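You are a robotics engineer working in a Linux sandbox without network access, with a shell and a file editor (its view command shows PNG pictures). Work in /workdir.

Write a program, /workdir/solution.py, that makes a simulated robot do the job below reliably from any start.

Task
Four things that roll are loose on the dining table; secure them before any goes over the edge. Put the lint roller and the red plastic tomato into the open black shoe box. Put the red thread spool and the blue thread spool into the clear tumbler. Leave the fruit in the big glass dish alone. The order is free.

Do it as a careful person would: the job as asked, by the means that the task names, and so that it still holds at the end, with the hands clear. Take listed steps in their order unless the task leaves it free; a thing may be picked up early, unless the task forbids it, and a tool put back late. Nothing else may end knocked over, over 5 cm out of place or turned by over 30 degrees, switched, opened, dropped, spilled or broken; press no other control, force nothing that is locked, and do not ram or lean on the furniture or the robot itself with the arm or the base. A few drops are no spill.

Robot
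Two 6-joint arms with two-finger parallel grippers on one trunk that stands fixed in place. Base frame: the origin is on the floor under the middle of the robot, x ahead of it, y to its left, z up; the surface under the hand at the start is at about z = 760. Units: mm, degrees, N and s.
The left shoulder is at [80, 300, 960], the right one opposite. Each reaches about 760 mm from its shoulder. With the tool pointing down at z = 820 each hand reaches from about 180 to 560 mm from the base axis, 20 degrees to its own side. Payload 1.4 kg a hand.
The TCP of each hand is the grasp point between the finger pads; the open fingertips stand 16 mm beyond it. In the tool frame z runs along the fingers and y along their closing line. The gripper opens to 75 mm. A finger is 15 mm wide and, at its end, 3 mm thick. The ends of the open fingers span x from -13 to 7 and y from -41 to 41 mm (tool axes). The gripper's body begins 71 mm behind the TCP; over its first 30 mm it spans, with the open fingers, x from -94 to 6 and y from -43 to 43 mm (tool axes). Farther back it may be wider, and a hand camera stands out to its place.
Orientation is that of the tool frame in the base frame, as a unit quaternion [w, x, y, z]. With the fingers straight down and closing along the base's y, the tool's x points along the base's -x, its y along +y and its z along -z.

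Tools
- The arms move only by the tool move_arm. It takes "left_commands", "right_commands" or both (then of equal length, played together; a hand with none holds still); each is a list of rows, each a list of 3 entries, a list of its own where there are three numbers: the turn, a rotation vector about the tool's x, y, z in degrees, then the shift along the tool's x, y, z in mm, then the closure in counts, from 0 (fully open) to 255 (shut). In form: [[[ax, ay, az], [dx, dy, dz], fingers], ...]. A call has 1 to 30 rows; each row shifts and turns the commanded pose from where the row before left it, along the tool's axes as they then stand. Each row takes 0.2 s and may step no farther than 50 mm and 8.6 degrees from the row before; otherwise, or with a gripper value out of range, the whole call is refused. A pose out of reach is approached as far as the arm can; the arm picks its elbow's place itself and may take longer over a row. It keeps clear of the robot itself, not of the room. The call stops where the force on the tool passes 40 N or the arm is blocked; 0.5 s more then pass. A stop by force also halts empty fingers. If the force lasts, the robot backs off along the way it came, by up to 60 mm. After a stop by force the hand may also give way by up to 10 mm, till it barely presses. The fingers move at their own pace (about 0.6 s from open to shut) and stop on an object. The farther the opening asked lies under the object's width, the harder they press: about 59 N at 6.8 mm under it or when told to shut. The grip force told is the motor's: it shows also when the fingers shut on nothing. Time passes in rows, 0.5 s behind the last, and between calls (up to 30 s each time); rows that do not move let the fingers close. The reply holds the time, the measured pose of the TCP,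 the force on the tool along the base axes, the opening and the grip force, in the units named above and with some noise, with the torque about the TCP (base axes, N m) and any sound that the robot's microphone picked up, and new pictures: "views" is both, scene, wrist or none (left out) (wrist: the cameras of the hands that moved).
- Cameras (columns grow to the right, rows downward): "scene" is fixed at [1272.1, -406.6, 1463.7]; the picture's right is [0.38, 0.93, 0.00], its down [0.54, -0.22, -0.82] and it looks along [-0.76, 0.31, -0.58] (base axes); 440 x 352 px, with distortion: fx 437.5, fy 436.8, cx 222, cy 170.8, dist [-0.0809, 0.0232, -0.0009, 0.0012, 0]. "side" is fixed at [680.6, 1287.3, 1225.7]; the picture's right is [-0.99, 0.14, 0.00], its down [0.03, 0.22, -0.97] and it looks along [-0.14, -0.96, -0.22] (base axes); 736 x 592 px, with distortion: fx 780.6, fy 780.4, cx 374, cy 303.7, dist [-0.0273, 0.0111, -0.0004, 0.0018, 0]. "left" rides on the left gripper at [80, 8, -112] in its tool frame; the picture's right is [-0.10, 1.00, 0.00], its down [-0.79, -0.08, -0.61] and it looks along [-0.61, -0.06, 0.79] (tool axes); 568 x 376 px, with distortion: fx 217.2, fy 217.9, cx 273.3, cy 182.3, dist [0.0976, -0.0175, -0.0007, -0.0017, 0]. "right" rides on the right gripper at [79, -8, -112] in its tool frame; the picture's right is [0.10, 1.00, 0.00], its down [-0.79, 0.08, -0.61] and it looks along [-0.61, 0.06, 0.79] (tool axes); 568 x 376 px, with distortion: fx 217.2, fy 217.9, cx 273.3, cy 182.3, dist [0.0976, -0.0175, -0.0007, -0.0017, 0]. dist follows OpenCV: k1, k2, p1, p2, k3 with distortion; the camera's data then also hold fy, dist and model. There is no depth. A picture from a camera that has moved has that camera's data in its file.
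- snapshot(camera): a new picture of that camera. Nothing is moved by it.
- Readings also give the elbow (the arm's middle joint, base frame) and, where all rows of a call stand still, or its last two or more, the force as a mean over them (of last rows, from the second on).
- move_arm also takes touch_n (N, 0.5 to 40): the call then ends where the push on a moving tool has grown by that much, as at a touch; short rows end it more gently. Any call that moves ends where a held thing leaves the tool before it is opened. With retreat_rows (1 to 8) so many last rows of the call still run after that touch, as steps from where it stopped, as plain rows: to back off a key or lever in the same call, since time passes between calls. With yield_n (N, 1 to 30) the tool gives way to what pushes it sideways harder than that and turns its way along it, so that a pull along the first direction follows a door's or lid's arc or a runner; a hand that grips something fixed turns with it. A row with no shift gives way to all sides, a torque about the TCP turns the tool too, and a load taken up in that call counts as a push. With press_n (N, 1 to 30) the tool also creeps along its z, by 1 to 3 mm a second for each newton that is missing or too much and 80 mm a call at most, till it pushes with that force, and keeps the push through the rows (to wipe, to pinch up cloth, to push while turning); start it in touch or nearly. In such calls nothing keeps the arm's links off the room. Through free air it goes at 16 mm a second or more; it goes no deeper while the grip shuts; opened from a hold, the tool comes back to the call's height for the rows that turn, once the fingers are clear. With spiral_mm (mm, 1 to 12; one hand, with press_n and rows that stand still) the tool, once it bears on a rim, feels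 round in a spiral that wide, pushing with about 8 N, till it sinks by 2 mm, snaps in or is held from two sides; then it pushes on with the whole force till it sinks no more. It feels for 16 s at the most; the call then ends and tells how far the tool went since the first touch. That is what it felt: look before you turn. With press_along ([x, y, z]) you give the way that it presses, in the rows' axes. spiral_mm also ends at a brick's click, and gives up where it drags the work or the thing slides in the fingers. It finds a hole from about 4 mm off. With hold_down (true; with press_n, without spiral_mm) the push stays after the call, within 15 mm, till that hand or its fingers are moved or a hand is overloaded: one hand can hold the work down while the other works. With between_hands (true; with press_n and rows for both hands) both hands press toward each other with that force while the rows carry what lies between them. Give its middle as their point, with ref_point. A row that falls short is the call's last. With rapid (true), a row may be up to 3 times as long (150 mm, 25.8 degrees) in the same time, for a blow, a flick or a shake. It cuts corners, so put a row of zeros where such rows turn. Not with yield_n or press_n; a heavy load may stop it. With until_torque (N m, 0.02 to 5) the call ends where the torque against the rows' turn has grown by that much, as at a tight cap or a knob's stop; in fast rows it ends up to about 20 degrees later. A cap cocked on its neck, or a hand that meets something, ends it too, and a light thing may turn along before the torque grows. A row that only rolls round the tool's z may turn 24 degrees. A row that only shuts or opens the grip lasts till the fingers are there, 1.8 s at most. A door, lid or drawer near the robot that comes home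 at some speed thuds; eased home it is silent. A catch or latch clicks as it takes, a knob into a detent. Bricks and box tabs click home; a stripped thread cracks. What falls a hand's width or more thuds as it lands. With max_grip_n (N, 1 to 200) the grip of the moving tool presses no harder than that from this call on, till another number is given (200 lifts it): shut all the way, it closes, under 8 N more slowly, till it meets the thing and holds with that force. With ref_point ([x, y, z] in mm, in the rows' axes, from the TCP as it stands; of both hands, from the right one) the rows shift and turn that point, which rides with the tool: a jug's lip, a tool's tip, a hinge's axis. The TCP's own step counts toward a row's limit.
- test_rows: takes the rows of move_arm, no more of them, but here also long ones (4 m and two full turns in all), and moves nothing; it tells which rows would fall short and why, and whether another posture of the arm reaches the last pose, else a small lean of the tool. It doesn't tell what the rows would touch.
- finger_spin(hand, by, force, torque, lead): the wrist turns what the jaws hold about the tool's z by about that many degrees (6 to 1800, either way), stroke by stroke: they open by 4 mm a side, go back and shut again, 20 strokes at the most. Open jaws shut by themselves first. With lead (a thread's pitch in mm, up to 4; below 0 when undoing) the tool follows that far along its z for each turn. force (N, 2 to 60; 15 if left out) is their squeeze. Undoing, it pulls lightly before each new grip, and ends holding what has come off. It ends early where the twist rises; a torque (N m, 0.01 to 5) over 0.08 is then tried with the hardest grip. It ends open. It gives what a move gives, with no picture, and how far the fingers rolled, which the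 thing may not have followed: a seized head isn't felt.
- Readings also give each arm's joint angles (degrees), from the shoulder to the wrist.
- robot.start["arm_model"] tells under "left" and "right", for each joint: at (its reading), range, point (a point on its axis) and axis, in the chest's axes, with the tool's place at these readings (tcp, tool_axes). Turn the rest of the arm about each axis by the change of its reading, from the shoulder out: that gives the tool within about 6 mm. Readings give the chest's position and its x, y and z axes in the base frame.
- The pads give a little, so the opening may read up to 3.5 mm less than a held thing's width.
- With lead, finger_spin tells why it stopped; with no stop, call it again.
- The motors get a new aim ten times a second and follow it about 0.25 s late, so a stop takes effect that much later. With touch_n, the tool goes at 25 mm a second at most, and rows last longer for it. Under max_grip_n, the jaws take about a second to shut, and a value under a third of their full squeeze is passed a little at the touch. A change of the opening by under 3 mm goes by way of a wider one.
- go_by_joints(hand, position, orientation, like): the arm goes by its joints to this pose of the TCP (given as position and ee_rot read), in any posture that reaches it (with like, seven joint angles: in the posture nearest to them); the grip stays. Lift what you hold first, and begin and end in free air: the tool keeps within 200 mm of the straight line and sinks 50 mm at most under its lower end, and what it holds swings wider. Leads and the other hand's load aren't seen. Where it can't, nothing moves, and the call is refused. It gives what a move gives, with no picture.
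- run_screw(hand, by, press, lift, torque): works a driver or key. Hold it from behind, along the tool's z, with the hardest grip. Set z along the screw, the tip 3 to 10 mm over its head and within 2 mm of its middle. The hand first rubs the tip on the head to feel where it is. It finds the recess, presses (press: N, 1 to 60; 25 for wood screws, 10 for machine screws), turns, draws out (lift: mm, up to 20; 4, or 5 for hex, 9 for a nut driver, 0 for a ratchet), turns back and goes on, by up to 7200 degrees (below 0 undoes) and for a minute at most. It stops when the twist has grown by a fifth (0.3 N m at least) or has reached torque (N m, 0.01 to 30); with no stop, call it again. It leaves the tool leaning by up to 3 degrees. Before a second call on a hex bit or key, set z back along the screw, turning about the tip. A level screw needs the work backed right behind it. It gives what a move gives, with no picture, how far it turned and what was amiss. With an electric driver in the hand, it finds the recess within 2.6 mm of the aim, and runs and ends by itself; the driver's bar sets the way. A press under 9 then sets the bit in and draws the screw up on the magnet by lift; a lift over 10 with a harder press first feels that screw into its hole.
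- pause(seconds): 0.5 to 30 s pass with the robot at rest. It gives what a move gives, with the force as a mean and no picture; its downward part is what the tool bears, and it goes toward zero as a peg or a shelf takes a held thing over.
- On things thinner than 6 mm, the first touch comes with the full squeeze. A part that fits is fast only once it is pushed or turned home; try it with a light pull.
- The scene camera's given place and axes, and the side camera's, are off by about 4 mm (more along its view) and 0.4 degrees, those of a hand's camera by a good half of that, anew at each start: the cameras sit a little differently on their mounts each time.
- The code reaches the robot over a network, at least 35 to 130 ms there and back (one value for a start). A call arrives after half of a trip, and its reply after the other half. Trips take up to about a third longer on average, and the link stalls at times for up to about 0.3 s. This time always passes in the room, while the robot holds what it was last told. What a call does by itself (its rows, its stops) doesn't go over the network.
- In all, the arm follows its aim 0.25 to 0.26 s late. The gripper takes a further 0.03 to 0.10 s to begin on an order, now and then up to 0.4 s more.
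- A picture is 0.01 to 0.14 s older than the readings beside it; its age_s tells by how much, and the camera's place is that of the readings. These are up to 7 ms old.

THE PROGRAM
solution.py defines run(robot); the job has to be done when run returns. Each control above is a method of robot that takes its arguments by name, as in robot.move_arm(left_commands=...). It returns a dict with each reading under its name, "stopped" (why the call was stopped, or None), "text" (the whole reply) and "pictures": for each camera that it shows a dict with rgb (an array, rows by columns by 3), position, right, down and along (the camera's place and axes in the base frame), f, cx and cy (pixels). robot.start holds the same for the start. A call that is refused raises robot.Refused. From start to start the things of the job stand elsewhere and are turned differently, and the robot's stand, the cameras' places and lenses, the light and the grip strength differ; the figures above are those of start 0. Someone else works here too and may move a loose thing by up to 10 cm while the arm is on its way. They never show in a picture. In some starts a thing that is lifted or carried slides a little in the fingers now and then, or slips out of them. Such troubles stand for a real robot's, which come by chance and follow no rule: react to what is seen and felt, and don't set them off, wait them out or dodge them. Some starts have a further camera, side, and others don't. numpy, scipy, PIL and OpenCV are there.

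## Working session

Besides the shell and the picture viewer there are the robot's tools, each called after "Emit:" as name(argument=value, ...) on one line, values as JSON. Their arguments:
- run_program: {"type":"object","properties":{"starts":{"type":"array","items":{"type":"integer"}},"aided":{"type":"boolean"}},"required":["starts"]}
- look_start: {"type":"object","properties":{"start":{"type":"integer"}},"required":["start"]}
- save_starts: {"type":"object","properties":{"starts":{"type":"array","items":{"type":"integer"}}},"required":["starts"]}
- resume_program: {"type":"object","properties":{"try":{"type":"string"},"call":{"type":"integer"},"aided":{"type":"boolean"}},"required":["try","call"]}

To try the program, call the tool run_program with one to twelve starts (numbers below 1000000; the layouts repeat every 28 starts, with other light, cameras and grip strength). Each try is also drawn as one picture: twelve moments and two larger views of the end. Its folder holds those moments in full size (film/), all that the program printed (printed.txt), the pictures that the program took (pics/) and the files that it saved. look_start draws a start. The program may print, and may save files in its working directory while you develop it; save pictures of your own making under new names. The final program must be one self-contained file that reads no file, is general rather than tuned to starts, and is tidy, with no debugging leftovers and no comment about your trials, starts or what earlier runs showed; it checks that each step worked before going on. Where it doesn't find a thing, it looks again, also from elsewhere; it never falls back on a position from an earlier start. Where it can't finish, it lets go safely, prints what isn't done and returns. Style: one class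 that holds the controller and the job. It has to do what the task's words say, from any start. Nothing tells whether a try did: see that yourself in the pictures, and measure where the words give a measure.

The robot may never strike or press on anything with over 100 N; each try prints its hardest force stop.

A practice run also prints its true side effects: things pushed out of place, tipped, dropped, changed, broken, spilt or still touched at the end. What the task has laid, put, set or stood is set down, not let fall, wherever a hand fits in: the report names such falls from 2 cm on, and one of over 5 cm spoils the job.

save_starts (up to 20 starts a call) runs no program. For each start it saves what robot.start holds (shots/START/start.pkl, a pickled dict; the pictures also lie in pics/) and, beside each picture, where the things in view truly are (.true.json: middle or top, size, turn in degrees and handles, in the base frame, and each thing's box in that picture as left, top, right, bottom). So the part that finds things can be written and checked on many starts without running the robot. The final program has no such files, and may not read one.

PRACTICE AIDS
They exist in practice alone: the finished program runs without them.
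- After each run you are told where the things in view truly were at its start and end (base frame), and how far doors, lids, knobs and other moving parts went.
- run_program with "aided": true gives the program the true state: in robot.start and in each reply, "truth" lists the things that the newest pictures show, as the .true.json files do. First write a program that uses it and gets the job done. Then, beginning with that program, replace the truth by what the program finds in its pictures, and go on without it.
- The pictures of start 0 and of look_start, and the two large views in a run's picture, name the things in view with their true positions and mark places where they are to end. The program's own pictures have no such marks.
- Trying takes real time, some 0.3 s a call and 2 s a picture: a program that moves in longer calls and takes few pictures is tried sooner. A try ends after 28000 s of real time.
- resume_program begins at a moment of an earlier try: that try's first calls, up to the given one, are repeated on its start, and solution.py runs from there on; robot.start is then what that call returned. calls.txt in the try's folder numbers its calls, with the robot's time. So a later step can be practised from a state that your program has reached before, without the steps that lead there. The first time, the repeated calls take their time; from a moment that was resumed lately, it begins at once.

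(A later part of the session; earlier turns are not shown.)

Emit:
run_program(starts=[2004,31577,48211,5659,77010,903,120445,6412,250118,9338,41263,813])

```text
start 2004: the program ran to its end; ended at 250 s after 117 calls; force stops 0; side effects: none; picture: runs/017_start2004/film.png
truly, at the start (base frame, mm): thread spool middle [434.0, -192.0, 781.0], turned -36.0 degrees; tumbler middle [685.0, -99.0, 806.0], turned -22.0 degrees; thread spool middle [593.0, -131.0, 781.0], turned -23.0 degrees; plastic tomato middle [465.0, 489.0, 796.0], turned -105.0 degrees; shoe box middle [755.0, 97.0, 818.0], turned -167.0 degrees; lint roller middle [439.0, 21.0, 785.0], turned -133.0 degrees; roll of the lint roller middle [404.0, -16.0, 785.0], turned to 0.0 degrees (shut 0.0, open 360.0); remote control middle [510.0, -640.0, 769.0], turned -10.0 degrees
truly, at the end (base frame, mm): thread spool middle [688.0, -96.0, 786.0], turned -37.0 degrees; tumbler middle [685.0, -99.0, 806.0], turned -22.0 degrees; thread spool middle [698.0, -110.0, 793.0], turned -48.0 degrees; plastic tomato middle [702.0, 136.0, 786.0], turned -119.0 degrees; shoe box middle [754.0, 101.0, 818.0], turned -167.0 degrees; lint roller middle [741.0, 60.0, 789.0], turned -159.0 degrees; remote control middle [510.0, -640.0, 769.0], turned -10.0 degrees
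truly, parts that move: roll of the lint roller turns from 0 (shut) to 360 (open) degrees: 0 at the start, -5.7 to 0.3 on the way, -5.7 at the end
Done: all four things were seen in their containers.

start 31577: the program ran to its end; ended at 244 s after 119 calls; force stops 0; side effects: none; picture: runs/017_start31577/film.png
truly, at the start (base frame, mm): thread spool middle [430.0, -223.0, 781.0], turned 8.0 degrees; tumbler middle [620.0, -242.0, 806.0], turned 136.0 degrees; thread spool middle [472.0, -303.0, 781.0], turned -76.0 degrees; plastic tomato middle [379.0, 284.0, 796.0], turned 37.0 degrees; shoe box middle [633.0, 35.0, 818.0], turned -118.0 degrees; lint roller middle [420.0, 42.0, 785.0], turned -82.0 degrees; roll of the lint roller middle [427.0, -9.0, 785.0], turned to 0.0 degrees (shut 0.0, open 360.0); remote control middle [460.0, -690.0, 769.0], turned -10.0 degrees
truly, at the end (base frame, mm): thread spool middle [630.0, -243.0, 786.0], turned -18.0 degrees; tumbler middle [620.0, -242.0, 806.0], turned 136.0 degrees; thread spool middle [608.0, -243.0, 792.0], turned -15.0 degrees; plastic tomato middle [593.0, -33.0, 800.0], turned 117.0 degrees; shoe box middle [633.0, 35.0, 818.0], turned -118.0 degrees; lint roller middle [659.0, 28.0, 789.0], turned -101.0 degrees
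truly, parts that move: roll of the lint roller turns from 0 (shut) to 360 (open) degrees: 0 at the start, -2.9 to 0.3 on the way, -2.9 at the end
Done: all four things were seen in their containers.

start 48211: the program ran to its end; ended at 257 s after 135 calls; force stops 0; side effects: none; picture: runs/017_start48211/film.png
truly, at the start (base frame, mm): thread spool middle [503.0, -78.0, 781.0], turned -56.0 degrees; tumbler middle [664.0, -118.0, 806.0], turned -117.0 degrees; thread spool middle [515.0, -137.0, 781.0], turned 83.0 degrees; plastic tomato middle [555.0, 421.0, 796.0], turned -164.0 degrees; shoe box middle [730.0, 149.0, 818.0], turned -14.0 degrees; lint roller middle [507.0, 175.0, 785.0], turned -88.0 degrees; roll of the lint roller middle [509.0, 124.0, 785.0], turned to 0.0 degrees (shut 0.0, open 360.0); remote control middle [560.0, -640.0, 769.0], turned -10.0 degrees
truly, at the end (base frame, mm): thread spool middle [667.0, -129.0, 786.0], turned -72.0 degrees; tumbler middle [664.0, -118.0, 806.0], turned -117.0 degrees; thread spool middle [654.0, -114.0, 796.0], turned 146.0 degrees; plastic tomato middle [660.0, 162.0, 800.0], turned 129.0 degrees; shoe box middle [730.0, 149.0, 818.0], turned -14.0 degrees; lint roller middle [749.0, 158.0, 789.0], turned -35.0 degrees
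truly, parts that move: roll of the lint roller turns from 0 (shut) to 360 (open) degrees: 0 at the start, -0.2 to 0 on the way, -0.2 at the end
Done: all four things were seen in their containers.

start 5659: the program ran to its end; ended at 251 s after 126 calls; force stops 0; side effects: lint roller was let fall 3 cm into its place; picture: runs/017_start5659/film.png
truly, at the start (base frame, mm): thread spool middle [553.0, -27.0, 781.0], turned 87.0 degrees; tumbler middle [735.0, -166.0, 806.0], turned 22.0 degrees; thread spool middle [534.0, -310.0, 781.0], turned -155.0 degrees; plastic tomato middle [478.0, 370.0, 796.0], turned 89.0 degrees; shoe box middle [771.0, 29.0, 818.0], turned 3.0 degrees; lint roller middle [501.0, 136.0, 785.0], turned -63.0 degrees; roll of the lint roller middle [524.0, 91.0, 785.0], turned to 0.0 degrees (shut 0.0, open 360.0); remote control middle [560.0, -640.0, 769.0], turned -10.0 degrees
truly, at the end (base frame, mm): thread spool middle [752.0, -159.0, 793.0], turned 114.0 degrees; tumbler middle [735.0, -166.0, 806.0], turned 22.0 degrees; thread spool middle [721.0, -167.0, 793.0], turned 153.0 degrees; plastic tomato middle [723.0, 40.0, 800.0], turned -43.0 degrees; shoe box middle [769.0, 33.0, 818.0], turned 2.0 degrees; lint roller middle [742.0, -12.0, 789.0], turned 22.0 degrees; remote control middle [560.0, -640.0, 769.0], turned -10.0 degrees
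truly, parts that move: roll of the lint roller turns from 0 (shut) to 360 (open) degrees: 0 at the start, -0.7 to 9.2 on the way, 9.2 at the end
Done: all four things were seen in their containers.

start 77010: the program ran to its end; ended at 372 s after 158 calls; force stops 0; side effects: plastic tomato was let fall 3 cm into its place; picture: runs/017_start77010/film.png
truly, at the start (base frame, mm): thread spool middle [497.0, -231.0, 781.0], turned 73.0 degrees; tumbler middle [597.0, -253.0, 806.0], turned 103.0 degrees; thread spool middle [590.0, -410.0, 781.0], turned 108.0 degrees; plastic tomato middle [569.0, 293.0, 796.0], turned 91.0 degrees; shoe box middle [767.0, -37.0, 818.0], turned 18.0 degrees; lint roller middle [523.0, -42.0, 785.0], turned -76.0 degrees; roll of the lint roller middle [536.0, -91.0, 785.0], turned to 0.0 degrees (shut 0.0, open 360.0)
truly, at the end (base frame, mm): thread spool middle [594.0, -235.0, 793.0], turned -173.0 degrees; tumbler middle [597.0, -253.0, 806.0], turned 103.0 degrees; thread spool middle [594.0, -264.0, 793.0], turned -161.0 degrees; plastic tomato middle [730.0, -77.0, 800.0], turned 156.0 degrees; shoe box middle [773.0, -37.0, 818.0], turned 18.0 degrees; lint roller middle [736.0, -25.0, 789.0], turned 171.0 degrees
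truly, parts that move: roll of the lint roller turns from 0 (shut) to 360 (open) degrees: 0 at the start, -0.7 to 6.2 on the way, 6.2 at the end
Done: all four things were seen in their containers.

start 903: the program ran to its end; ended at 267 s after 127 calls; force stops 0; side effects: none; picture: runs/017_start903/film.png
truly, at the start (base frame, mm): thread spool middle [446.0, -179.0, 781.0], turned -146.0 degrees; tumbler middle [448.0, -286.0, 806.0], turned 19.0 degrees; thread spool middle [565.0, -378.0, 781.0], turned 63.0 degrees; plastic tomato middle [500.0, 316.0, 796.0], turned -81.0 degrees; shoe box middle [708.0, -31.0, 818.0], turned 158.0 degrees; lint roller middle [466.0, -31.0, 785.0], turned -88.0 degrees; roll of the lint roller middle [467.0, -82.0, 785.0], turned to 0.0 degrees (shut 0.0, open 360.0)
truly, at the end (base frame, mm): thread spool middle [437.0, -291.0, 786.0], turned 26.0 degrees; tumbler middle [448.0, -286.0, 806.0], turned 19.0 degrees; thread spool middle [458.0, -281.0, 806.0], turned 67.0 degrees; plastic tomato middle [596.0, -26.0, 786.0], turned -65.0 degrees; shoe box middle [708.0, -31.0, 818.0], turned 158.0 degrees; lint roller middle [748.0, 17.0, 789.0], turned 155.0 degrees
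truly, parts that move: roll of the lint roller turns from 0 (shut) to 360 (open) degrees: 0 at the start, -6.9 to 0.4 on the way, -2.7 at the end
Done: all four things were seen in their containers.

start 120445: the program ran to its end; ended at 409 s after 180 calls; force stops 0; side effects: plastic tomato was let fall 2 cm into its place; picture: runs/017_start120445/film.png
truly, at the start (base frame, mm): thread spool middle [554.0, -248.0, 781.0], turned -141.0 degrees; tumbler middle [522.0, -375.0, 806.0], turned 176.0 degrees; thread spool middle [502.0, -203.0, 781.0], turned 101.0 degrees; plastic tomato middle [596.0, 249.0, 796.0], turned -54.0 degrees; shoe box middle [712.0, -31.0, 818.0], turned -110.0 degrees; lint roller middle [460.0, -16.0, 785.0], turned 90.0 degrees; roll of the lint roller middle [460.0, 35.0, 785.0], turned to 0.0 degrees (shut 0.0, open 360.0)
truly, at the end (base frame, mm): thread spool middle [513.0, -373.0, 786.0], turned -177.0 degrees; tumbler middle [522.0, -375.0, 806.0], turned 176.0 degrees; thread spool middle [533.0, -379.0, 793.0], turned 7.0 degrees; plastic tomato middle [713.0, 67.0, 800.0], turned -35.0 degrees; shoe box middle [713.0, -30.0, 818.0], turned -110.0 degrees; lint roller middle [723.0, -24.0, 789.0], turned 49.0 degrees
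truly, parts that move: roll of the lint roller turns from 0 (shut) to 360 (open) degrees: 0 at the start, -0.7 to 0 on the way, -0.2 at the end
Done: all four things were seen in their containers.

start 6412: the program ran to its end; ended at 288 s after 143 calls; force stops 0; side effects: none; picture: runs/017_start6412/film.png
truly, at the start (base frame, mm): thread spool middle [460.0, -139.0, 781.0], turned 123.0 degrees; tumbler middle [704.0, -250.0, 806.0], turned -129.0 degrees; thread spool middle [441.0, -404.0, 781.0], turned -144.0 degrees; plastic tomato middle [526.0, 351.0, 796.0], turned 134.0 degrees; shoe box middle [702.0, 62.0, 818.0], turned 146.0 degrees; lint roller middle [467.0, 73.0, 785.0], turned -100.0 degrees; roll of the lint roller middle [458.0, 23.0, 785.0], turned to 0.0 degrees (shut 0.0, open 360.0)
truly, at the end (base frame, mm): thread spool middle [707.0, -247.0, 786.0], turned 93.0 degrees; tumbler middle [704.0, -250.0, 806.0], turned -129.0 degrees; thread spool middle [714.0, -264.0, 793.0], turned 109.0 degrees; plastic tomato middle [660.0, 55.0, 800.0], turned -156.0 degrees; shoe box middle [708.0, 68.0, 818.0], turned 144.0 degrees; lint roller middle [762.0, 41.0, 789.0], turned 107.0 degrees
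truly, parts that move: roll of the lint roller turns from 0 (shut) to 360 (open) degrees: 0 at the start, -2.2 to 4.2 on the way, 3.9 at the end
Hitch: the red spool has moved
Hitch: stopped: stopped in row 1 (left hand): the held thing left the tool; the commanded pose is now the measured one
Done: all four things were seen in their containers.

start 250118: the program ran to its end; ended at 285 s after 139 calls; force stops 0; side effects: none; picture: runs/017_start250118/film.png
truly, at the start (base frame, mm): thread spool middle [494.0, -214.0, 781.0], turned -148.0 degrees; tumbler middle [556.0, -330.0, 806.0], turned -110.0 degrees; thread spool middle [558.0, -234.0, 781.0], turned 85.0 degrees; plastic tomato middle [532.0, 338.0, 796.0], turned 66.0 degrees; shoe box middle [721.0, 56.0, 818.0], turned 10.0 degrees; lint roller middle [470.0, 56.0, 785.0], turned -103.0 degrees; roll of the lint roller middle [459.0, 6.0, 785.0], turned to 0.0 degrees (shut 0.0, open 360.0)
truly, at the end (base frame, mm): thread spool middle [544.0, -332.0, 786.0], turned 8.0 degrees; tumbler middle [556.0, -330.0, 806.0], turned -110.0 degrees; thread spool middle [566.0, -329.0, 806.0], turned 90.0 degrees; plastic tomato middle [656.0, 92.0, 786.0], turned -112.0 degrees; shoe box middle [721.0, 56.0, 818.0], turned 10.0 degrees; lint roller middle [755.0, 19.0, 789.0], turned -155.0 degrees
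truly, parts that move: roll of the lint roller turns from 0 (shut) to 360 (open) degrees: 0 at the start, -7 to 0 on the way, -7 at the end
Hitch: the fingers missed the blue spool
Done: all four things were seen in their containers.

start 9338: the program ran to its end; ended at 264 s after 132 calls; force stops 0; side effects: none; picture: runs/017_start9338/film.png
truly, at the start (base frame, mm): thread spool middle [450.0, -173.0, 781.0], turned 23.0 degrees; tumbler middle [675.0, -178.0, 806.0], turned -90.0 degrees; thread spool middle [540.0, -381.0, 781.0], turned 113.0 degrees; plastic tomato middle [439.0, 449.0, 796.0], turned -132.0 degrees; shoe box middle [718.0, 118.0, 818.0], turned -53.0 degrees; lint roller middle [432.0, 16.0, 785.0], turned -47.0 degrees; roll of the lint roller middle [467.0, -21.0, 785.0], turned to 0.0 degrees (shut 0.0, open 360.0); remote control middle [510.0, -690.0, 769.0], turned -10.0 degrees
truly, at the end (base frame, mm): thread spool middle [670.0, -168.0, 786.0], turned 115.0 degrees; tumbler middle [675.0, -178.0, 806.0], turned -90.0 degrees; thread spool middle [679.0, -188.0, 806.0], turned 131.0 degrees; plastic tomato middle [698.0, 125.0, 800.0], turned 158.0 degrees; shoe box middle [718.0, 118.0, 818.0], turned -53.0 degrees; lint roller middle [735.0, 132.0, 789.0], turned -53.0 degrees
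truly, parts that move: roll of the lint roller turns from 0 (shut) to 360 (open) degrees: 0 at the start, -0.2 to 8.5 on the way, 8.5 at the end
Hitch: the blue spool has moved
Done: all four things were seen in their containers.

start 41263: the program ran to its end; ended at 287 s after 130 calls; force stops 0; side effects: none; picture: runs/017_start41263/film.png
truly, at the start (base frame, mm): thread spool middle [518.0, -77.0, 781.0], turned -179.0 degrees; tumbler middle [757.0, -290.0, 806.0], turned 136.0 degrees; thread spool middle [596.0, -244.0, 781.0], turned 121.0 degrees; plastic tomato middle [489.0, 355.0, 796.0], turned 41.0 degrees; shoe box middle [760.0, 75.0, 818.0], turned -179.0 degrees; lint roller middle [486.0, 57.0, 785.0], turned 52.0 degrees; roll of the lint roller middle [518.0, 97.0, 785.0], turned to 0.0 degrees (shut 0.0, open 360.0); remote control middle [560.0, -690.0, 769.0], turned -10.0 degrees
truly, at the end (base frame, mm): thread spool middle [759.0, -294.0, 786.0], turned -96.0 degrees; tumbler middle [757.0, -290.0, 806.0], turned 136.0 degrees; thread spool middle [763.0, -276.0, 793.0], turned 114.0 degrees; plastic tomato middle [737.0, 151.0, 802.0], turned -105.0 degrees; shoe box middle [758.0, 91.0, 818.0], turned 179.0 degrees; lint roller middle [735.0, 67.0, 789.0], turned -160.0 degrees
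truly, parts that move: roll of the lint roller turns from 0 (shut) to 360 (open) degrees: 0 at the start, -9.1 to 0.1 on the way, -9.1 at the end
Hitch: the blue spool has moved
Done: all four things were seen in their containers.

start 813: the program ran to its end; ended at 330 s after 162 calls; force stops 0; side effects: none; picture: runs/017_start813/film.png
truly, at the start (base frame, mm): thread spool middle [451.0, -57.0, 781.0], turned 84.0 degrees; tumbler middle [519.0, -331.0, 806.0], turned 164.0 degrees; thread spool middle [439.0, -124.0, 781.0], turned 63.0 degrees; plastic tomato middle [444.0, 404.0, 796.0], turned -11.0 degrees; shoe box middle [678.0, 74.0, 818.0], turned -155.0 degrees; lint roller middle [383.0, 101.0, 785.0], turned -75.0 degrees; roll of the lint roller middle [396.0, 52.0, 785.0], turned to 0.0 degrees (shut 0.0, open 360.0); remote control middle [460.0, -690.0, 769.0], turned -10.0 degrees
truly, at the end (base frame, mm): thread spool middle [507.0, -330.0, 786.0], turned 175.0 degrees; tumbler middle [519.0, -331.0, 806.0], turned 164.0 degrees; thread spool middle [530.0, -332.0, 806.0], turned 94.0 degrees; plastic tomato middle [604.0, 51.0, 800.0], turned -3.0 degrees; shoe box middle [677.0, 75.0, 818.0], turned -155.0 degrees; lint roller middle [706.0, 58.0, 789.0], turned -137.0 degrees
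truly, parts that move: roll of the lint roller turns from 0 (shut) to 360 (open) degrees: 0 at the start, -2 to 0 on the way, -1.9 at the end
Hitch: the arm is held up
Hitch: the arm is held up
Done: all four things were seen in their containers.
```

```bash
cd /workdir && md5sum solution.py dev/prog.py && ls runs | grep 017 && wc -l solution.py && for d in runs/017_*; do echo "== $d"; cat $d/printed.txt; done
```

```text
87e807d8d314aab7b1a615295a9f2621  solution.py
87e807d8d314aab7b1a615295a9f2621  dev/prog.py
017_start120445
017_start2004
017_start250118
017_start31577
017_start41263
017_start48211
017_start5659
017_start6412
017_start77010
017_start813
017_start903
017_start9338
1829 solution.py
== runs/017_start120445
Done: all four things were seen in their containers.
== runs/017_start2004
Done: all four things were seen in their containers.
== runs/017_start250118
Hitch: the fingers missed the blue spool
Done: all four things were seen in their containers.
== runs/017_start31577
Done: all four things were seen in their containers.
== runs/017_start41263
Hitch: the blue spool has moved
Done: all four things were seen in their containers.
== runs/017_start48211
Done: all four things were seen in their containers.
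== runs/017_start5659
Done: all four things were seen in their containers.
== runs/017_start6412
Hitch: the red spool has moved
Hitch: stopped: stopped in row 1 (left hand): the held thing left the tool; the commanded pose is now the measured one
Done: all four things were seen in their containers.
== runs/017_start77010
Done: all four things were seen in their containers.
== runs/017_start813
Hitch: the arm is held up
Hitch: the arm is held up
Done: all four things were seen in their containers.
== runs/017_start903
Done: all four things were seen in their containers.
== runs/017_start9338
Hitch: the blue spool has moved
Done: all four things were seen in their containers.
```

```bash
cd /workdir && cat solution.py | head -700
```

```text
"""Put the lint roller and the tomato into the shoe box and both spools into the tumbler.

Things are found by fitting their outlines to the pictures. One Kalman filter holds their
places together with the errors of the cameras and of the arms' joint readings. Grasps, places
and paths are searched against a sphere model of the arm, and every step is checked by sight
or by the grip before the next one. A box that stands too far, or too close to a thing, is slid
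by its wall and put back afterwards. Units are mm and degrees; a pose is a 4 x 4 matrix.
"""
from contextlib import contextmanager
from functools import partial
from types import SimpleNamespace

import cv2
import numpy as np
from scipy.spatial.transform import Rotation

# The things: the box is given by its half length, half width and height.
TABLE = 760.0
HOME_OF = {"lint roller": "shoe box", "tomato": "shoe box",
           "red spool": "tumbler", "blue spool": "tumbler"}
THINGS = ("shoe box", "tumbler", *HOME_OF)
WORK_AREA = np.array([[300.0, -540.0], [900.0, 580.0]])
BOX = np.array([155.5, 95.5, 116.0])
TUMBLER_RADIUS, TUMBLER_HEIGHT = 38.2, 91.5
TOMATO_RADIUS, TOMATO_MIDDLE = 34.8, np.array([-9.0, -21, 6])
FLOOR = {"shoe box": 2.0, "tumbler": 11.5}

# The arms: links, joint limits, and how far each joint trails by friction and gives under load.
SHOULDER = {"left": np.array([60.0, 300.0, 960.0]), "right": np.array([60.0, -300.0, 960.0])}
SHOULDER_OFFSET, ELBOW_STRAIGHT = 20.0, 13.76
LINKS = np.array([264.0, 252.3, 73.8])
WRIST_TO_TCP = np.array([43.6, 0.0, 166.6])
JOINT_RANGE = np.array([[-100, -60, 36, -84, -80, -112], [100, 105, 160, 84, 80, 112]], float)
JOINT_LAG = np.array([0.23, 0.8, 0.45, 0.33, 0.3, 0.26])
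JOINT_GIVE = np.array([0.0, 0.05, 0.065, 0.27, 0.27, 0.27])
STRAIGHTEST_ELBOW = 31.0
FULL_OPENING = 75.0
OTHER = {"left": "right", "right": "left"}
PARKED = {"left": np.array([22.0, 0, 92, 72, 0, 0]), "right": np.array([-8.0, 0, 92, 72, 0, 0])}

# Paces in mm a row, marks for plans, limits on repeats, and lengths for sliding the box.
FAST, CARRY, SLOW = 40.0, 30.0, 14.0
SLIDE_COST, GOOD_COST, POOR_COST, WORST_COST = 5.0, 12.0, 16.0, 75.0
MOST_TRIES, MOST_SLIDES, MOST_STEPS = 12, 3, 120
EASY_REACH, FARTHEST_SLIDE, FINGER_ROOM, WALL_OPENING = 490.0, 70.0, 34.0, 44.0

# Standard deviations: joint offsets that last, those that come and go, and camera mounts.
OFFSET_SD = np.array([0.8, 0.8, 1.0, 2.0, 2.0, 3.0])
PLAY_SD = np.array([0.15, 0.25, 0.3, 0.4, 0.4, 0.4])
MOUNT_SD = {"scene": [4, 4, 7, 0.4, 0.4, 0.4], "left": [1.5, 1.5, 2, 0.3, 0.3, 0.3],
            "right": [1.5, 1.5, 2, 0.3, 0.3, 0.3]}

# The same for a thing that is newly found, has been let go, was nudged, or slides in the grip.
UNKNOWN_SD = np.array([40, 40, 1.5, 0.5, 0.5, 25])
LOOSE_SD = np.array([30, 30, 12, 20, 20, 25])
NUDGED_SD = np.array([3, 3, 0.3, 0.1, 0.1, 1])
SLIDE_SD = np.array([4, 1, 4, 1.5, 6, 1.5])

X_AXIS, Y_AXIS, Z_AXIS = np.eye(3)
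# The kinds of edge that an outline can have in a picture.
DARK, STEP, RED, BLUE, LINE, GREY = range(6)


def unit(v):
    return v / np.maximum(np.linalg.norm(v, axis=-1, keepdims=True), 1e-9)


def dot(a, b):
    return np.einsum("...i,...i->...", a, b)


def turn(axis, degrees):
    """Poses that only turn about the axis with that number."""
    angle = np.radians(degrees)
    i, j = (axis + 1) % 3, (axis + 2) % 3
    pose = np.tile(np.eye(4), np.shape(angle) + (1, 1))
    pose[..., i, i] = pose[..., j, j] = np.cos(angle)
    pose[..., j, i] = np.sin(angle)
    pose[..., i, j] = -pose[..., j, i]
    return pose


def shift(offset):
    pose = np.tile(np.eye(4), np.shape(offset)[:-1] + (1, 1))
    pose[..., :3, 3] = offset
    return pose


def inverse(pose):
    return np.linalg.inv(pose)


def origin(pose):
    return pose[..., :3, 3]


def apply(pose, points):
    return points @ np.swapaxes(pose[..., :3, :3], -1, -2) + pose[..., None, :3, 3]


def nudge(pose, twist):
    """The pose shifted by twist[:3] and turned about its own origin by twist[3:]."""
    rotation = Rotation.from_rotvec(twist[..., 3:].reshape(-1, 3), degrees=True).as_matrix()
    result = shift(origin(pose) + twist[..., :3])
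    result[..., :3, :3] = rotation.reshape(twist.shape[:-1] + (3, 3)) @ pose[..., :3, :3]
    return result


def difference(pose, start):
    """The twist that nudges start to pose."""
    rotation = pose[..., :3, :3] @ np.swapaxes(start[..., :3, :3], -1, -2)
    vector = Rotation.from_matrix(rotation.reshape(-1, 3, 3)).as_rotvec(degrees=True)
    return np.concatenate([origin(pose) - origin(start), vector.reshape(rotation.shape[:-1])], -1)


FINGERS_DOWN = turn(1, 180.0)


def forward(hand, q):
    """The tool's pose, and the places of elbow, wrist pitch joint and wrist, at joints q."""
    slope = 90 - np.cumsum(q[..., 1:4], -1) + [0, ELBOW_STRAIGHT, 0]
    out = SHOULDER_OFFSET + np.cumsum(LINKS * np.cos(np.radians(slope)), -1)
    up = np.cumsum(LINKS * np.sin(np.radians(slope)), -1)
    base = shift(SHOULDER[hand]) @ turn(2, q[..., 0])
    joints = np.stack([out, 0 * out, up], -1)
    wrist = base @ shift(joints[..., 2, :]) @ turn(1, -90 - slope[..., 2]) @ turn(0, q[..., 4])
    return wrist @ FINGERS_DOWN @ turn(2, q[..., 5]) @ shift(WRIST_TO_TCP), apply(base, joints)


def joints_for(hand, tool):
    """Joints for a tool pose; out of reach, the elbow's angle goes on falling below straight."""
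    wrist = origin(tool @ shift(-WRIST_TO_TCP)) - SHOULDER[hand]
    heading = np.degrees(np.arctan2(wrist[..., 1], wrist[..., 0]))
    local = turn(2, -heading) @ tool
    slope = np.arctan2(local[..., 0, 2], -local[..., 2, 2]) - np.pi / 2
    lean = np.degrees(np.arcsin(np.clip(local[..., 1, 2], -1, 1)))
    out = np.hypot(wrist[..., 0], wrist[..., 1]) - SHOULDER_OFFSET - LINKS[2] * np.cos(slope)
    up = wrist[..., 2] - LINKS[2] * np.sin(slope)
    cosine = (out ** 2 + up ** 2 - LINKS[0] ** 2 - LINKS[1] ** 2) / (2 * LINKS[0] * LINKS[1])
    bend = np.arccos(np.clip(cosine, -1, 1))
    raised = np.arctan2(up, out) + np.arctan2(LINKS[1] * np.sin(bend),
                                              LINKS[0] + LINKS[1] * np.cos(bend))
    shoulder, slope = 90 - np.degrees(raised), np.degrees(slope)
    elbow = np.degrees(bend) + ELBOW_STRAIGHT
    roll = FINGERS_DOWN @ turn(0, -lean) @ turn(1, 90 + slope) @ local
    return np.stack([heading, shoulder, elbow - 100 * np.maximum(cosine - 1, 0),
                     90 - slope - shoulder - elbow, lean,
                     np.degrees(np.arctan2(roll[..., 1, 0], roll[..., 0, 0]))], -1)


def edge(points, tangent, outward, kind, faces=0.0, also_faces=0.0):
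    """Rows for a sharp edge that shows while both given normals face the eye."""
    columns = [points, tangent, outward, faces, also_faces, kind]
    return np.stack([np.broadcast_to(c, points.shape) for c in columns], 1)


def straight_edge(start, end, count, *rest):
    fractions = (np.arange(count)[:, None] + 0.5) / count
    return edge(start + fractions * (end - start), unit(end - start), *rest)


def circle(count):
    angle = 2 * np.pi * np.arange(count) / count
    return np.stack([np.cos(angle), np.sin(angle), 0 * angle], 1)


def round_edge(z, radius, count, *rest):
    return edge(circle(count) * radius + z * Z_AXIS, np.cross(Z_AXIS, circle(count)), *rest)


def flank(start, end, count, kind):
    """Rows of z, radius, slope and kind along a turned surface between two (z, radius) pairs."""
    span = np.subtract(end, start)
    return [[*(start + span * (i + 0.5) / count), span[1] / span[0], kind] for i in range(count)]


def box_outline():
    edges = []
    for side in range(4):
        out = turn(2, 90.0 * side)[:3, 0]
        along, top = np.cross(Z_AXIS, out), BOX[2] * Z_AXIS
        first, last = (out - along) * BOX, (out + along) * BOX
        count = 12 if side % 2 else 8
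        edges += [straight_edge(first + top - out, last + top - out, count, Z_AXIS, DARK, out),
                  straight_edge(first + top, last + top, count, Z_AXIS, DARK, -out),
                  straight_edge(first, last, count, -Z_AXIS, DARK, out),
                  straight_edge(first, first + top, 5, -along, DARK, out, along),
                  straight_edge(last, last + top, 5, along, DARK, out, -along)]
    return SimpleNamespace(edges=np.vstack(edges), flanks=[], blur=0.004)


def tumbler_outline():
    rim = round_edge(TUMBLER_HEIGHT, TUMBLER_RADIUS, 40, circle(40), LINE)
    return SimpleNamespace(edges=rim, flanks=[], blur=0.008)


def spool_outline(colour):
    edges = []
    for end in (1, -1):
        axis = end * Z_AXIS
        edges += [round_edge(17.5 * end, 13.8, 14, axis, DARK, circle(14), axis),
                  round_edge(16.0 * end, 12.4, 14, axis, colour, circle(14), -axis),
                  round_edge(21.5 * end, 3.0, 5, circle(5), DARK, axis)]
    return SimpleNamespace(edges=np.vstack(edges), blur=0.02,
                           flanks=flank((-14, 12.4), (11, 12.4), 7, colour))


def roller_outline():
    edges = []
    for end in (1, -1):
        axis = end * Z_AXIS
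        edges += [round_edge(51 + 50 * end, 25, 18, axis, STEP, circle(18)),
                  round_edge(51 + 56 * end, 19.5, 10, circle(10), GREY, axis, -circle(10))]
    flanks = (flank((4, 25), (98, 25), 9, STEP) + flank((-60, 11), (-14, 9), 4, GREY)
              + flank((-98, 10.5), (-60, 11), 4, GREY) + flank((-108, 5), (-101, 10), 2, GREY))
    return SimpleNamespace(edges=np.vstack(edges), flanks=flanks, blur=0.012)


def finger_outline(opening):
    inner = np.array([[-1, -0.4, 13], [-8.4, -0.2, 8], [-16, 0, 0.5], [-25.4, 0, -13],
                      [-30, 0, -21]])
    outer = np.array([[8, 2.4, 4], [8, 3.9, -6], [8, 6.5, -18], [8, 10.6, -28], [8, 16.2, -41]])
    edges = []
    for side in (1, -1):
        for line, outward in ((inner, -side * Y_AXIS), (outer, side * Y_AXIS)):
            line = (line + Y_AXIS * opening / 2) * [1, side, 1]
            edges += [straight_edge(a, b, 2, outward, DARK) for a, b in zip(line, line[1:])]
        tip = np.array([[6, side * (opening / 2 + 1.2), 13.6]] * 4)
        edges.append(edge(tip, Y_AXIS, Z_AXIS, DARK))
    return SimpleNamespace(edges=np.vstack(edges), flanks=[], blur=0.003)


OUTLINES = {"shoe box": box_outline(), "tumbler": tumbler_outline(),
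            "lint roller": roller_outline(), "tomato": SimpleNamespace(blur=0.03),
            "red spool": spool_outline(RED), "blue spool": spool_outline(BLUE)}


def outline_from(shape, eye, stride):
    """Points of a shape's outline for each eye, with outward normals, kinds and visibility."""
    eye = eye[:, None].astype(np.float32)
    if shape is OUTLINES["tomato"]:
        across = unit(np.cross(eye, [0.6, 0.8, 0.01]))
        ring = circle(32)[:, :1] * across + circle(32)[:, 1:2] * unit(np.cross(eye, across))
        sine = np.minimum(TOMATO_RADIUS / np.linalg.norm(eye, axis=-1, keepdims=True), 1)
        normal = ring * np.sqrt(1 - sine ** 2) + unit(eye) * sine
        return normal * TOMATO_RADIUS, normal, np.full(32, RED), np.ones(normal.shape[:2], bool)
    edges = shape.edges[::stride].astype(np.float32)
    point, tangent, outward, faces, also_faces, kind = edges.swapaxes(0, 1)
    sight = eye - point
    normal = unit(np.cross(tangent, sight))
    normal *= np.sign(dot(normal, outward))[..., None]
    shows = (dot(sight, faces) >= 0) & (dot(sight, also_faces) >= 0)
    parts = [(point + 0 * sight, normal, kind[:, 0], shows)]
    for side in (1, -1) if shape.flanks else ():
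        z, radius, slope, kind = np.float32(shape.flanks[::stride]).T
        cosine = (radius + slope * (eye[..., 2] - z)) / (np.hypot(eye[..., 0], eye[..., 1]) + 1e-6)
        angle = np.arctan2(eye[..., 1], eye[..., 0]) + side * np.arccos(np.clip(cosine, -1, 1))
        x, y = np.cos(angle), np.sin(angle)
        parts.append((np.stack([x * radius, y * radius, z + 0 * x], -1),
                      unit(np.stack([x, y, 0 * x - slope], -1)), kind, np.abs(cosine) < 1))
    point, normal, kind, shows = zip(*parts)
    return np.hstack(point), np.hstack(normal), np.hstack(kind).astype(int), np.hstack(shows)


def beads(start, end, count):
    """A row of spheres (x, y, z, radius)."""
    return np.linspace(start, end, count)


# The tomato's leaves as it rests are flat ellipses, each a middle and two half axes; so many
# square centimetres of them must be seen to tell how it is turned.
LEAVES = np.array([[[-13, -52, 31], [-3, -19, 13], [10, -8, -9]],
                   [[-36, -27, 22], [-6, -9, 14], [9, -11, -3]],
                   [[-42, 21, -9], [0, 9, -12], [-10, 3, 2]]])
LEAF_POINTS = np.vstack([leaf[0] + np.vstack([[0, 0], 0.75 * circle(6)[:, :2]]) @ leaf[1:]
                         for leaf in LEAVES])
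LEAF_AREAS = np.repeat(np.cross(LEAVES[:, 1], LEAVES[:, 2]), 7, 0) * np.pi / 700
LEAVES_SEEN = 8.0

BODIES = {"lint roller": np.vstack([beads((0, 0, 16, 25), (0, 0, 86, 25), 5),
                                    beads((0, 0, -98, 11), (0, 0, -12, 11), 7)]),
          "tomato": np.vstack([[0, 0, 0, TOMATO_RADIUS], np.insert(LEAF_POINTS, 3, 5, 1)]),
          "red spool": beads((0, 0, -9, 14), (0, 0, 9, 14), 3),
          "blue spool": beads((0, 0, -9, 14), (0, 0, 9, 14), 3)}

# How a thing can rest: its turn, the height of its origin, and the headings to be told apart.
UPRIGHT, LYING = np.eye(4), turn(1, 90.0)
SPOOL_RESTS = [(UPRIGHT, 21.5, [0]), (LYING, 14.0, np.arange(0, 180, 15))]
RESTS = {"shoe box": [(UPRIGHT, 0.0, np.arange(0, 180, 4))], "tumbler": [(UPRIGHT, 0.0, [0])],
         "lint roller": [(LYING, 25.0, np.arange(0, 360, 6))], "tomato": [(UPRIGHT, 32.0, [0])],
         "red spool": SPOOL_RESTS, "blue spool": SPOOL_RESTS}

# For the search: its step, how many spots it tries, and the point that shows the thing's colour.
SEARCH = {"shoe box": (14, 400, (0, 0, BOX[2])), "tumbler": (4, 50000, (0, 0, TUMBLER_HEIGHT)),
          "lint roller": (6, 2500, (0, 0, -60)), "tomato": (4, 1500, (0, 0, 0)),
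          "red spool": (4, 500, (0, 0, 0)), "blue spool": (4, 500, (0, 0, 0))}
# The merit of a fit that tells against a thing, confirms it, finds it anew, and ends a search.
MISSING, FAIR, FOUND, SURE = 0.35, 0.48, 0.6, 0.72

# For the grip: the readings that mean a hold, the openings on the way in and for letting go,
# and the weight.
SPOOL_GRIP = SimpleNamespace(least=21, most=33, before=56, after=36, weight=0.0)
GRIPS = {"lint roller": SimpleNamespace(least=43, most=54, before=75, after=66, weight=1.0),
         "tomato": SimpleNamespace(least=56, most=73.5, before=75, after=75, weight=0.25),
         "red spool": SPOOL_GRIP, "blue spool": SPOOL_GRIP}
PAD_CENTRE = np.array([-3.0, 0.0, 3.0])

# The sizes of the planner's random steps, one for each number of a grasp and of a release.
GRASP_STEP = np.array([20.0, 10, 8, 3, 12, 20, 6])
RELEASE_STEP = np.array([20.0, 10, 10, 18, 14, 10, 20, 20, 6, 15])
MOVE_STEP = np.append(GRASP_STEP, RELEASE_STEP)

# Spheres in the tool's frame that cover one shut finger, and the gripper with its camera.
FINGER = np.array([[5, 1.5, 13, 2], [-3, 1.5, 12, 2], [5, 2, 3, 2.5], [-11, 2, 3, 2.5],
< truncated lines 315-427 >
...kept
        self.covariance[slot] *= kept
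        self.covariance[:, slot] *= kept
        self.covariance[slot, slot] += np.diag(PLAY_SD ** 2) * (1 - kept ** 2)

    def put(self, name, pose, spread):
        """Begin a thing's estimate afresh; a container takes its contents along."""
        for content in self.contents(name):
            moved = shift(origin(pose - self.place[name])) @ self.place[content]
            self.put(content, moved, self.freedom(content, self.place[content]) / 2)
        if name == "tomato":
            self.leaves_seen = 0.0
        slot = self.slot[name]
        self.place[name], self.sightings[name] = pose, []
        self.covariance[slot] = self.covariance[:, slot] = 0
        self.covariance[slot, slot] = np.diag(np.square(spread))

    def loosen(self, key, spread):
        """Trust an estimate less, as that of a thing that may have been nudged."""
        self.covariance[self.slot[key], self.slot[key]] += np.diag(np.square(spread))

    def doubt(self, names):
        """Have these things looked for again."""
        for name in names:
            self.put(name, self.place[name], self.freedom(name, self.place[name]))

    def middle(self, name):
        return origin(self.place[name]) + {"shoe box": BOX[2], "tumbler": 70}.get(name, 0) * Z_AXIS

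    def is_home(self, name):
        return (name in HOME_OF and name in self.place
                and self.contains(HOME_OF[name], self.place[name]))

    def contents(self, container):
        return [name for name, home in HOME_OF.items() if home == container and self.is_home(name)]

    def contains(self, container, pose):
        if container not in self.place:
            return False
        x, y, _ = np.abs(origin(inverse(self.place[container]) @ pose)).T
        if container == "tumbler":
            return np.hypot(x, y) < TUMBLER_RADIUS
        return (x < BOX[0]) & (y < BOX[1])

    def freedom(self, name, pose):
        """How far a thing that was newly found may be from a plain resting pose."""
        if name in HOME_OF and self.contains(HOME_OF[name], pose):
            return LOOSE_SD if HOME_OF[name] == "tumbler" else LOOSE_SD * [1, 1, 0.5, 0.3, 0.3, 1]
        return UNKNOWN_SD * [1, 1, 2 if name == "tomato" else 1, 1, 1, 1]

    def expect(self, view, name, pose):
        """The prior of a pose as this view shows it, and how it depends on the state."""
        probes = np.eye(len(self.state)) * 0.01
        back = self.camera(view, self.state) @ inverse(self.camera(view, self.state + probes))
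        own = probes[:, self.slot[name]] if name in THINGS else np.zeros((len(probes), 6))
        jacobian = difference(back @ nudge(pose, own), pose).T / 0.01
        if name not in THINGS:
            jacobian[:, :self.slot[view.name].start] = jacobian[:, self.slot[view.name].stop:] = 0
        return SimpleNamespace(pose=pose, jacobian=jacobian,
                               covariance=jacobian @ self.covariance @ jacobian.T)

    def fuse(self, prior, fit):
        gain = self.covariance @ prior.jacobian.T @ np.linalg.inv(fit.before)
        self.state += gain @ fit.change
        self.covariance -= gain @ (fit.before - fit.after) @ gain.T
        for name in self.place:
            self.place[name] = nudge(self.place[name], self.state[self.slot[name]])
        self.state[:6 * len(THINGS)] = 0

    # Pictures

    @staticmethod
    def given_pose(picture):
        pose = shift(np.array(picture["position"], float))
        axes = np.stack([picture["right"], picture["down"], picture["along"]], 1)
        pose[:3, :3] = Rotation.from_matrix(axes).as_matrix()
        return pose

    def view_of(self, name, picture):
        """A picture made ready for measuring: balanced to the table, with the gripper masked."""
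        view = SimpleNamespace(name=name, picture=picture, given=self.given_pose(picture),
                               f=picture["f"], free=np.zeros(picture["rgb"].shape[:2], np.uint8))
        view.free[3:-3, 3:-3] = 1
        if name in SHOULDER:
            view.tool = self.read_tool(name)
        view.pose = self.camera(view, self.state)
        for block in hand_blocks(self.reading[name + "_gripper_width"]) if name in SHOULDER else ():
            pixels = self.project(view, apply(self.tool(name), block))
            cv2.fillConvexPoly(view.free, cv2.convexHull(pixels.astype(np.int32)), 0)
        view.free = cv2.erode(view.free, np.ones((7, 7), np.uint8))
        rgb = cv2.GaussianBlur(picture["rgb"].astype(np.float32), (0, 0), 0.6)
        if name not in self.white:
            spots = self.grid(np.array([[400, -500], [850, 500]]), 10, TABLE)
            colours = self.sample(rgb, self.project(view, spots[self.in_picture(view, spots)]))
            bright = colours[colours.sum(1) >= np.median(colours.sum(1))]
            self.white[name] = np.median(bright, 0) + 1
        r, g, b = np.moveaxis(rgb / self.white[name], -1, 0)
        view.light = (r + g + b) / 3
        view.red = r - g - 0.8 * np.maximum(g - b, 0)
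        view.blue = b - r
        view.green = g - r
        view.features = np.dstack([view.light, view.red, view.blue])
        return view

    @staticmethod
    def grid(area, step, z):
        axes = [np.arange(low, high, step) for low, high in area.T]
        return np.stack(np.meshgrid(*axes, z), -1).reshape(-1, 3).astype(float)

    @staticmethod
    def project(view, points):
        pose, lens = view.pose.astype(np.float32), view.picture
        local = (points.astype(np.float32) - origin(pose)) @ pose[:3, :3]
        depth = np.maximum(local[..., 2], 1.0)
        x, y = local[..., 0] / depth, local[..., 1] / depth
        k1, k2, p1, p2, _ = np.float32(lens["dist"])
        r2 = np.minimum(x * x + y * y, 3 if view.name in SHOULDER else 1.5)
        scale = 1 + r2 * (k1 + k2 * r2) + np.clip(2 * p1 * y + 2 * p2 * x, -0.02, 0.02)
        return np.stack([lens["cx"] + lens["f"] * (x * scale + p2 * r2),
                         lens["cy"] + lens["fy"] * (y * scale + p1 * r2)], -1)

    @staticmethod
    def sample(image, pixels):
        flat = pixels.reshape(-1, 2).astype(np.float32)
        rows = np.resize(flat, (len(flat) // 256 + 1, 256, 2))
        values = cv2.remap(image, rows, None, cv2.INTER_LINEAR, borderMode=cv2.BORDER_REPLICATE)
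        values = values.reshape((-1,) + image.shape[2:])[:len(flat)]
        return values.reshape(pixels.shape[:-1] + image.shape[2:])

    def in_picture(self, view, points):
        ahead = (points - origin(view.pose)) @ view.pose[:3, 2] > 20
        return ahead & (self.sample(view.free, self.project(view, points)) > 0)

    @staticmethod
    def is_steep(view, points):
        """Whether the camera looks down on the points enough to tell their distance."""
        return unit(origin(view.pose) - points)[..., 2] > 0.27

    def behind_box(self, eye, points):
        """Whether a wall of the box stands between the eye and the points."""
        hidden = np.zeros((points - eye).shape[:-1], bool)
        if "shoe box" in self.place:
            box = self.place["shoe box"]
            points, eye = (points - origin(box)) @ box[:3, :3], (eye - origin(box)) @ box[:3, :3]
            sight = eye - points + 1e-6
            for axis in (0, 1):
                for wall in (BOX[axis], -BOX[axis]):
                    part = (wall - points[..., axis]) / sight[..., axis]
                    across = points[..., 1 - axis] + part * sight[..., 1 - axis]
                    hidden |= ((part > 0) & (part < 1) & (np.abs(across) < BOX[1 - axis] + 3)
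                               & (points[..., 2] + part * sight[..., 2] < BOX[2] + 3))
        return hidden

    @staticmethod
    def behind_spheres(eye, points, spheres):
        length = np.linalg.norm(eye - points, axis=-1)[..., None]
        sight = (eye - points) / length
        offset = spheres[:, :3] - points[..., None, :]
        along = dot(offset, sight[..., None, :])
        miss = dot(offset, offset) - along ** 2
        return ((miss < spheres[:, 3] ** 2) & (along > 3) & (along < length)).any(-1)

    @staticmethod
    def body(name, pose):
        return np.column_stack([apply(pose, BODIES[name][:, :3]), BODIES[name][:, 3]])

    @staticmethod
    def arm_spheres(hand, q, carried):
        """Centres and radii of the spheres of the forearm and of those that ride with the tool."""
        tool, joints = forward(hand, q)
        mix = np.array([[1, 0, 0], [0.8, 0.2, 0], [0.6, 0.4, 0], [0.4, 0.6, 0], [0.2, 0.8, 0],
                        [0, 1, 0], [0, 0.5, 0.5]])
        centres = np.concatenate([apply(tool, carried[..., :3]), mix @ joints], -2)
        return centres, np.append(carried.reshape((-1,) + carried.shape[-2:])[0, :, 3], [36] * 7)

    def blockers(self, view, name):
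        """Spheres of everything else that may hide a thing in this view."""
        spheres = [self.body(other, self.place[other]) + [0, 0, 0, 2] for other in HOME_OF
                   if other in self.place and other != name]
        for hand in SHOULDER:
            if hand != view.name:
                fingers = hand_spheres(self.opening[hand])
                centres, radii = self.arm_spheres(hand, self.joints(hand), fingers)
                spheres.append(np.column_stack([centres, radii + 10]))
        if self.held and self.held.name != name:
            pose = self.tool(self.held.hand) @ self.held.pose
            spheres.append(self.body(self.held.name, pose) + [0, 0, 0, 4])
        return np.vstack(spheres)

    def outline(self, view, name, poses, stride=1):
        """World points and normals of an outline at these poses, which show, and their share."""
        eye = origin(view.pose)
        shape = OUTLINES.get(name) or finger_outline(self.reading[view.name + "_gripper_width"])
        local_eye = dot(np.swapaxes(poses[:, :3, :3], 1, 2), (eye - origin(poses))[:, None])
        points, normals, kinds, faces = outline_from(shape, local_eye, stride)
        poses = poses.astype(np.float32)
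        points, normals = apply(poses, points), normals @ np.swapaxes(poses[:, :3, :3], 1, 2)
        shows = faces & self.in_picture(view, points) if name in THINGS else faces
        if name in THINGS[1:]:
            shows = shows & ~self.behind_box(eye.astype(np.float32), points)
        return points, normals, kinds, shows, faces

    def edge_strength(self, view, points, steps, kinds, count, gap):
        """Strength of the expected edges, 1 for a clear one, at up to count steps to each side."""
        start = self.project(view, points)
        stride = self.project(view, points + steps) - start
        offsets = np.arange(-count - gap, count + gap + 1, dtype=np.float32)[:, None]
        profile = self.sample(view.features, start[..., None, :] + offsets * stride[..., None, :])
        light, half = profile[..., 0], (gap + 1) // 2
        size, level = 2 * count + 1, light[..., gap:gap + 2 * count + 1].mean(-1)[..., None] + 0.1
        rise = (profile[..., gap + half:gap + half + size, :]
                - profile[..., gap - half:gap - half + size, :])
        groove = np.minimum(light[..., :size], light[..., -size:]) - light[..., gap:gap + size]
        strengths = [rise[..., 0] / 0.13, np.abs(rise[..., 0]) / 0.09, -rise[..., 1] / 0.16,
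                     -rise[..., 2] / 0.14, groove / 0.07,
                     np.maximum(rise[..., 0] - rise[..., 2], -2 * rise[..., 2]) / 0.15]
        return np.choose(kinds[:, None], strengths) / level

    def rate(self, view, name, poses, step):
        """A coarse mark for each pose: how much of its outline has an edge within two steps."""
        marks, stride = [], 3 if len(poses) > 2000 else 1
        for chunk in np.array_split(poses, len(poses) // 1000 + 1):
            points, normals, kinds, shows, faces = self.outline(view, name, chunk, stride)
            pixel = np.linalg.norm(origin(chunk) - origin(view.pose), axis=-1) / view.f
            steps = normals * np.maximum(step, 1.2 * pixel).astype(np.float32)[:, None, None]
            strength = self.edge_strength(view, points, steps, kinds, 1, 1).max(-1)
            total = (np.clip(strength, 0, 1.5) * shows).sum(1)
            marks.append(total / (0.7 * shows.sum(1) + 0.3 * faces.sum(1)))
        return np.concatenate(marks)

    def fit(self, view, name, prior, pose):
        """Draw an outline from this pose onto the edges of the picture."""
        eye, blockers = origin(view.pose), self.blockers(view, name)
        sight = origin(pose) - eye
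        blur = OUTLINES[name].blur if name in THINGS else 0.003
        before = prior.covariance + np.diag([0.3 + 1e-5 * sight @ sight] * 3
                                            + [(60 * blur) ** 2] * 3)
        before[:3, :3] += np.outer(sight, sight) * blur ** 2
        stiffness = np.linalg.inv(before)
        for count in (8, 6, 4, 3, 3):
            points, normals, kinds, shows, faces = self.outline(view, name, pose[None])
            shows = shows[0] & ~self.behind_spheres(eye, points[0], blockers)
            if name == "lint roller":
                roll = self.body(name, pose)[:5] - [0, 0, 0, 2]
                faces = faces & ~self.behind_spheres(eye, points[0], roll)
                shows &= faces[0]
            if shows.sum() < 8:
                return None
            points, normals, kinds = points[0, shows], normals[0, shows], kinds[shows]
            step = np.maximum(0.6 * np.linalg.norm(points - eye, axis=1) / view.f, 0.6)
            strength = self.edge_strength(view, points, normals * step[:, None], kinds, count, 4)
            window = np.exp(-0.5 * (np.arange(-count, count + 1) / count) ** 2)
            peak = np.clip(np.argmax(strength * window, 1), 1, 2 * count - 1)
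            left, top, right = (strength[np.arange(len(peak)), peak + i] for i in (-1, 0, 1))
            fine = np.clip(0.5 * (left - right) / np.minimum(left - 2 * top + right, -1e-6), -1, 1)
            offset = (peak - count + fine) * step
            tolerance = step + 25 * blur
            jacobian = np.hstack([normals, np.radians(np.cross(points - origin(pose), normals))])
            pull, move = stiffness @ difference(pose, prior.pose), np.zeros(6)
            for _ in range(4):
                miss = (offset - jacobian @ move) / tolerance
                weight = np.clip(top - 0.2, 0, 1) / (1 + (2 * miss / count) ** 2) ** 2
                weighted = jacobian.T * weight / tolerance ** 2
                after = np.linalg.inv(weighted @ jacobian + stiffness)
                move = after @ (weighted @ offset - pull)
            pose = nudge(pose, move)
        change = difference(pose, prior.pose)
        found = np.clip(top, 0, 1) * np.exp(-0.5 * (miss / 1.2) ** 2)
        return SimpleNamespace(pose=pose, change=change, before=before, after=after,
                               quality=found.mean(), share=shows.sum() / faces.sum(),
                               surprise=change @ stiffness @ change)

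    @staticmethod
    def merit(fit):
```

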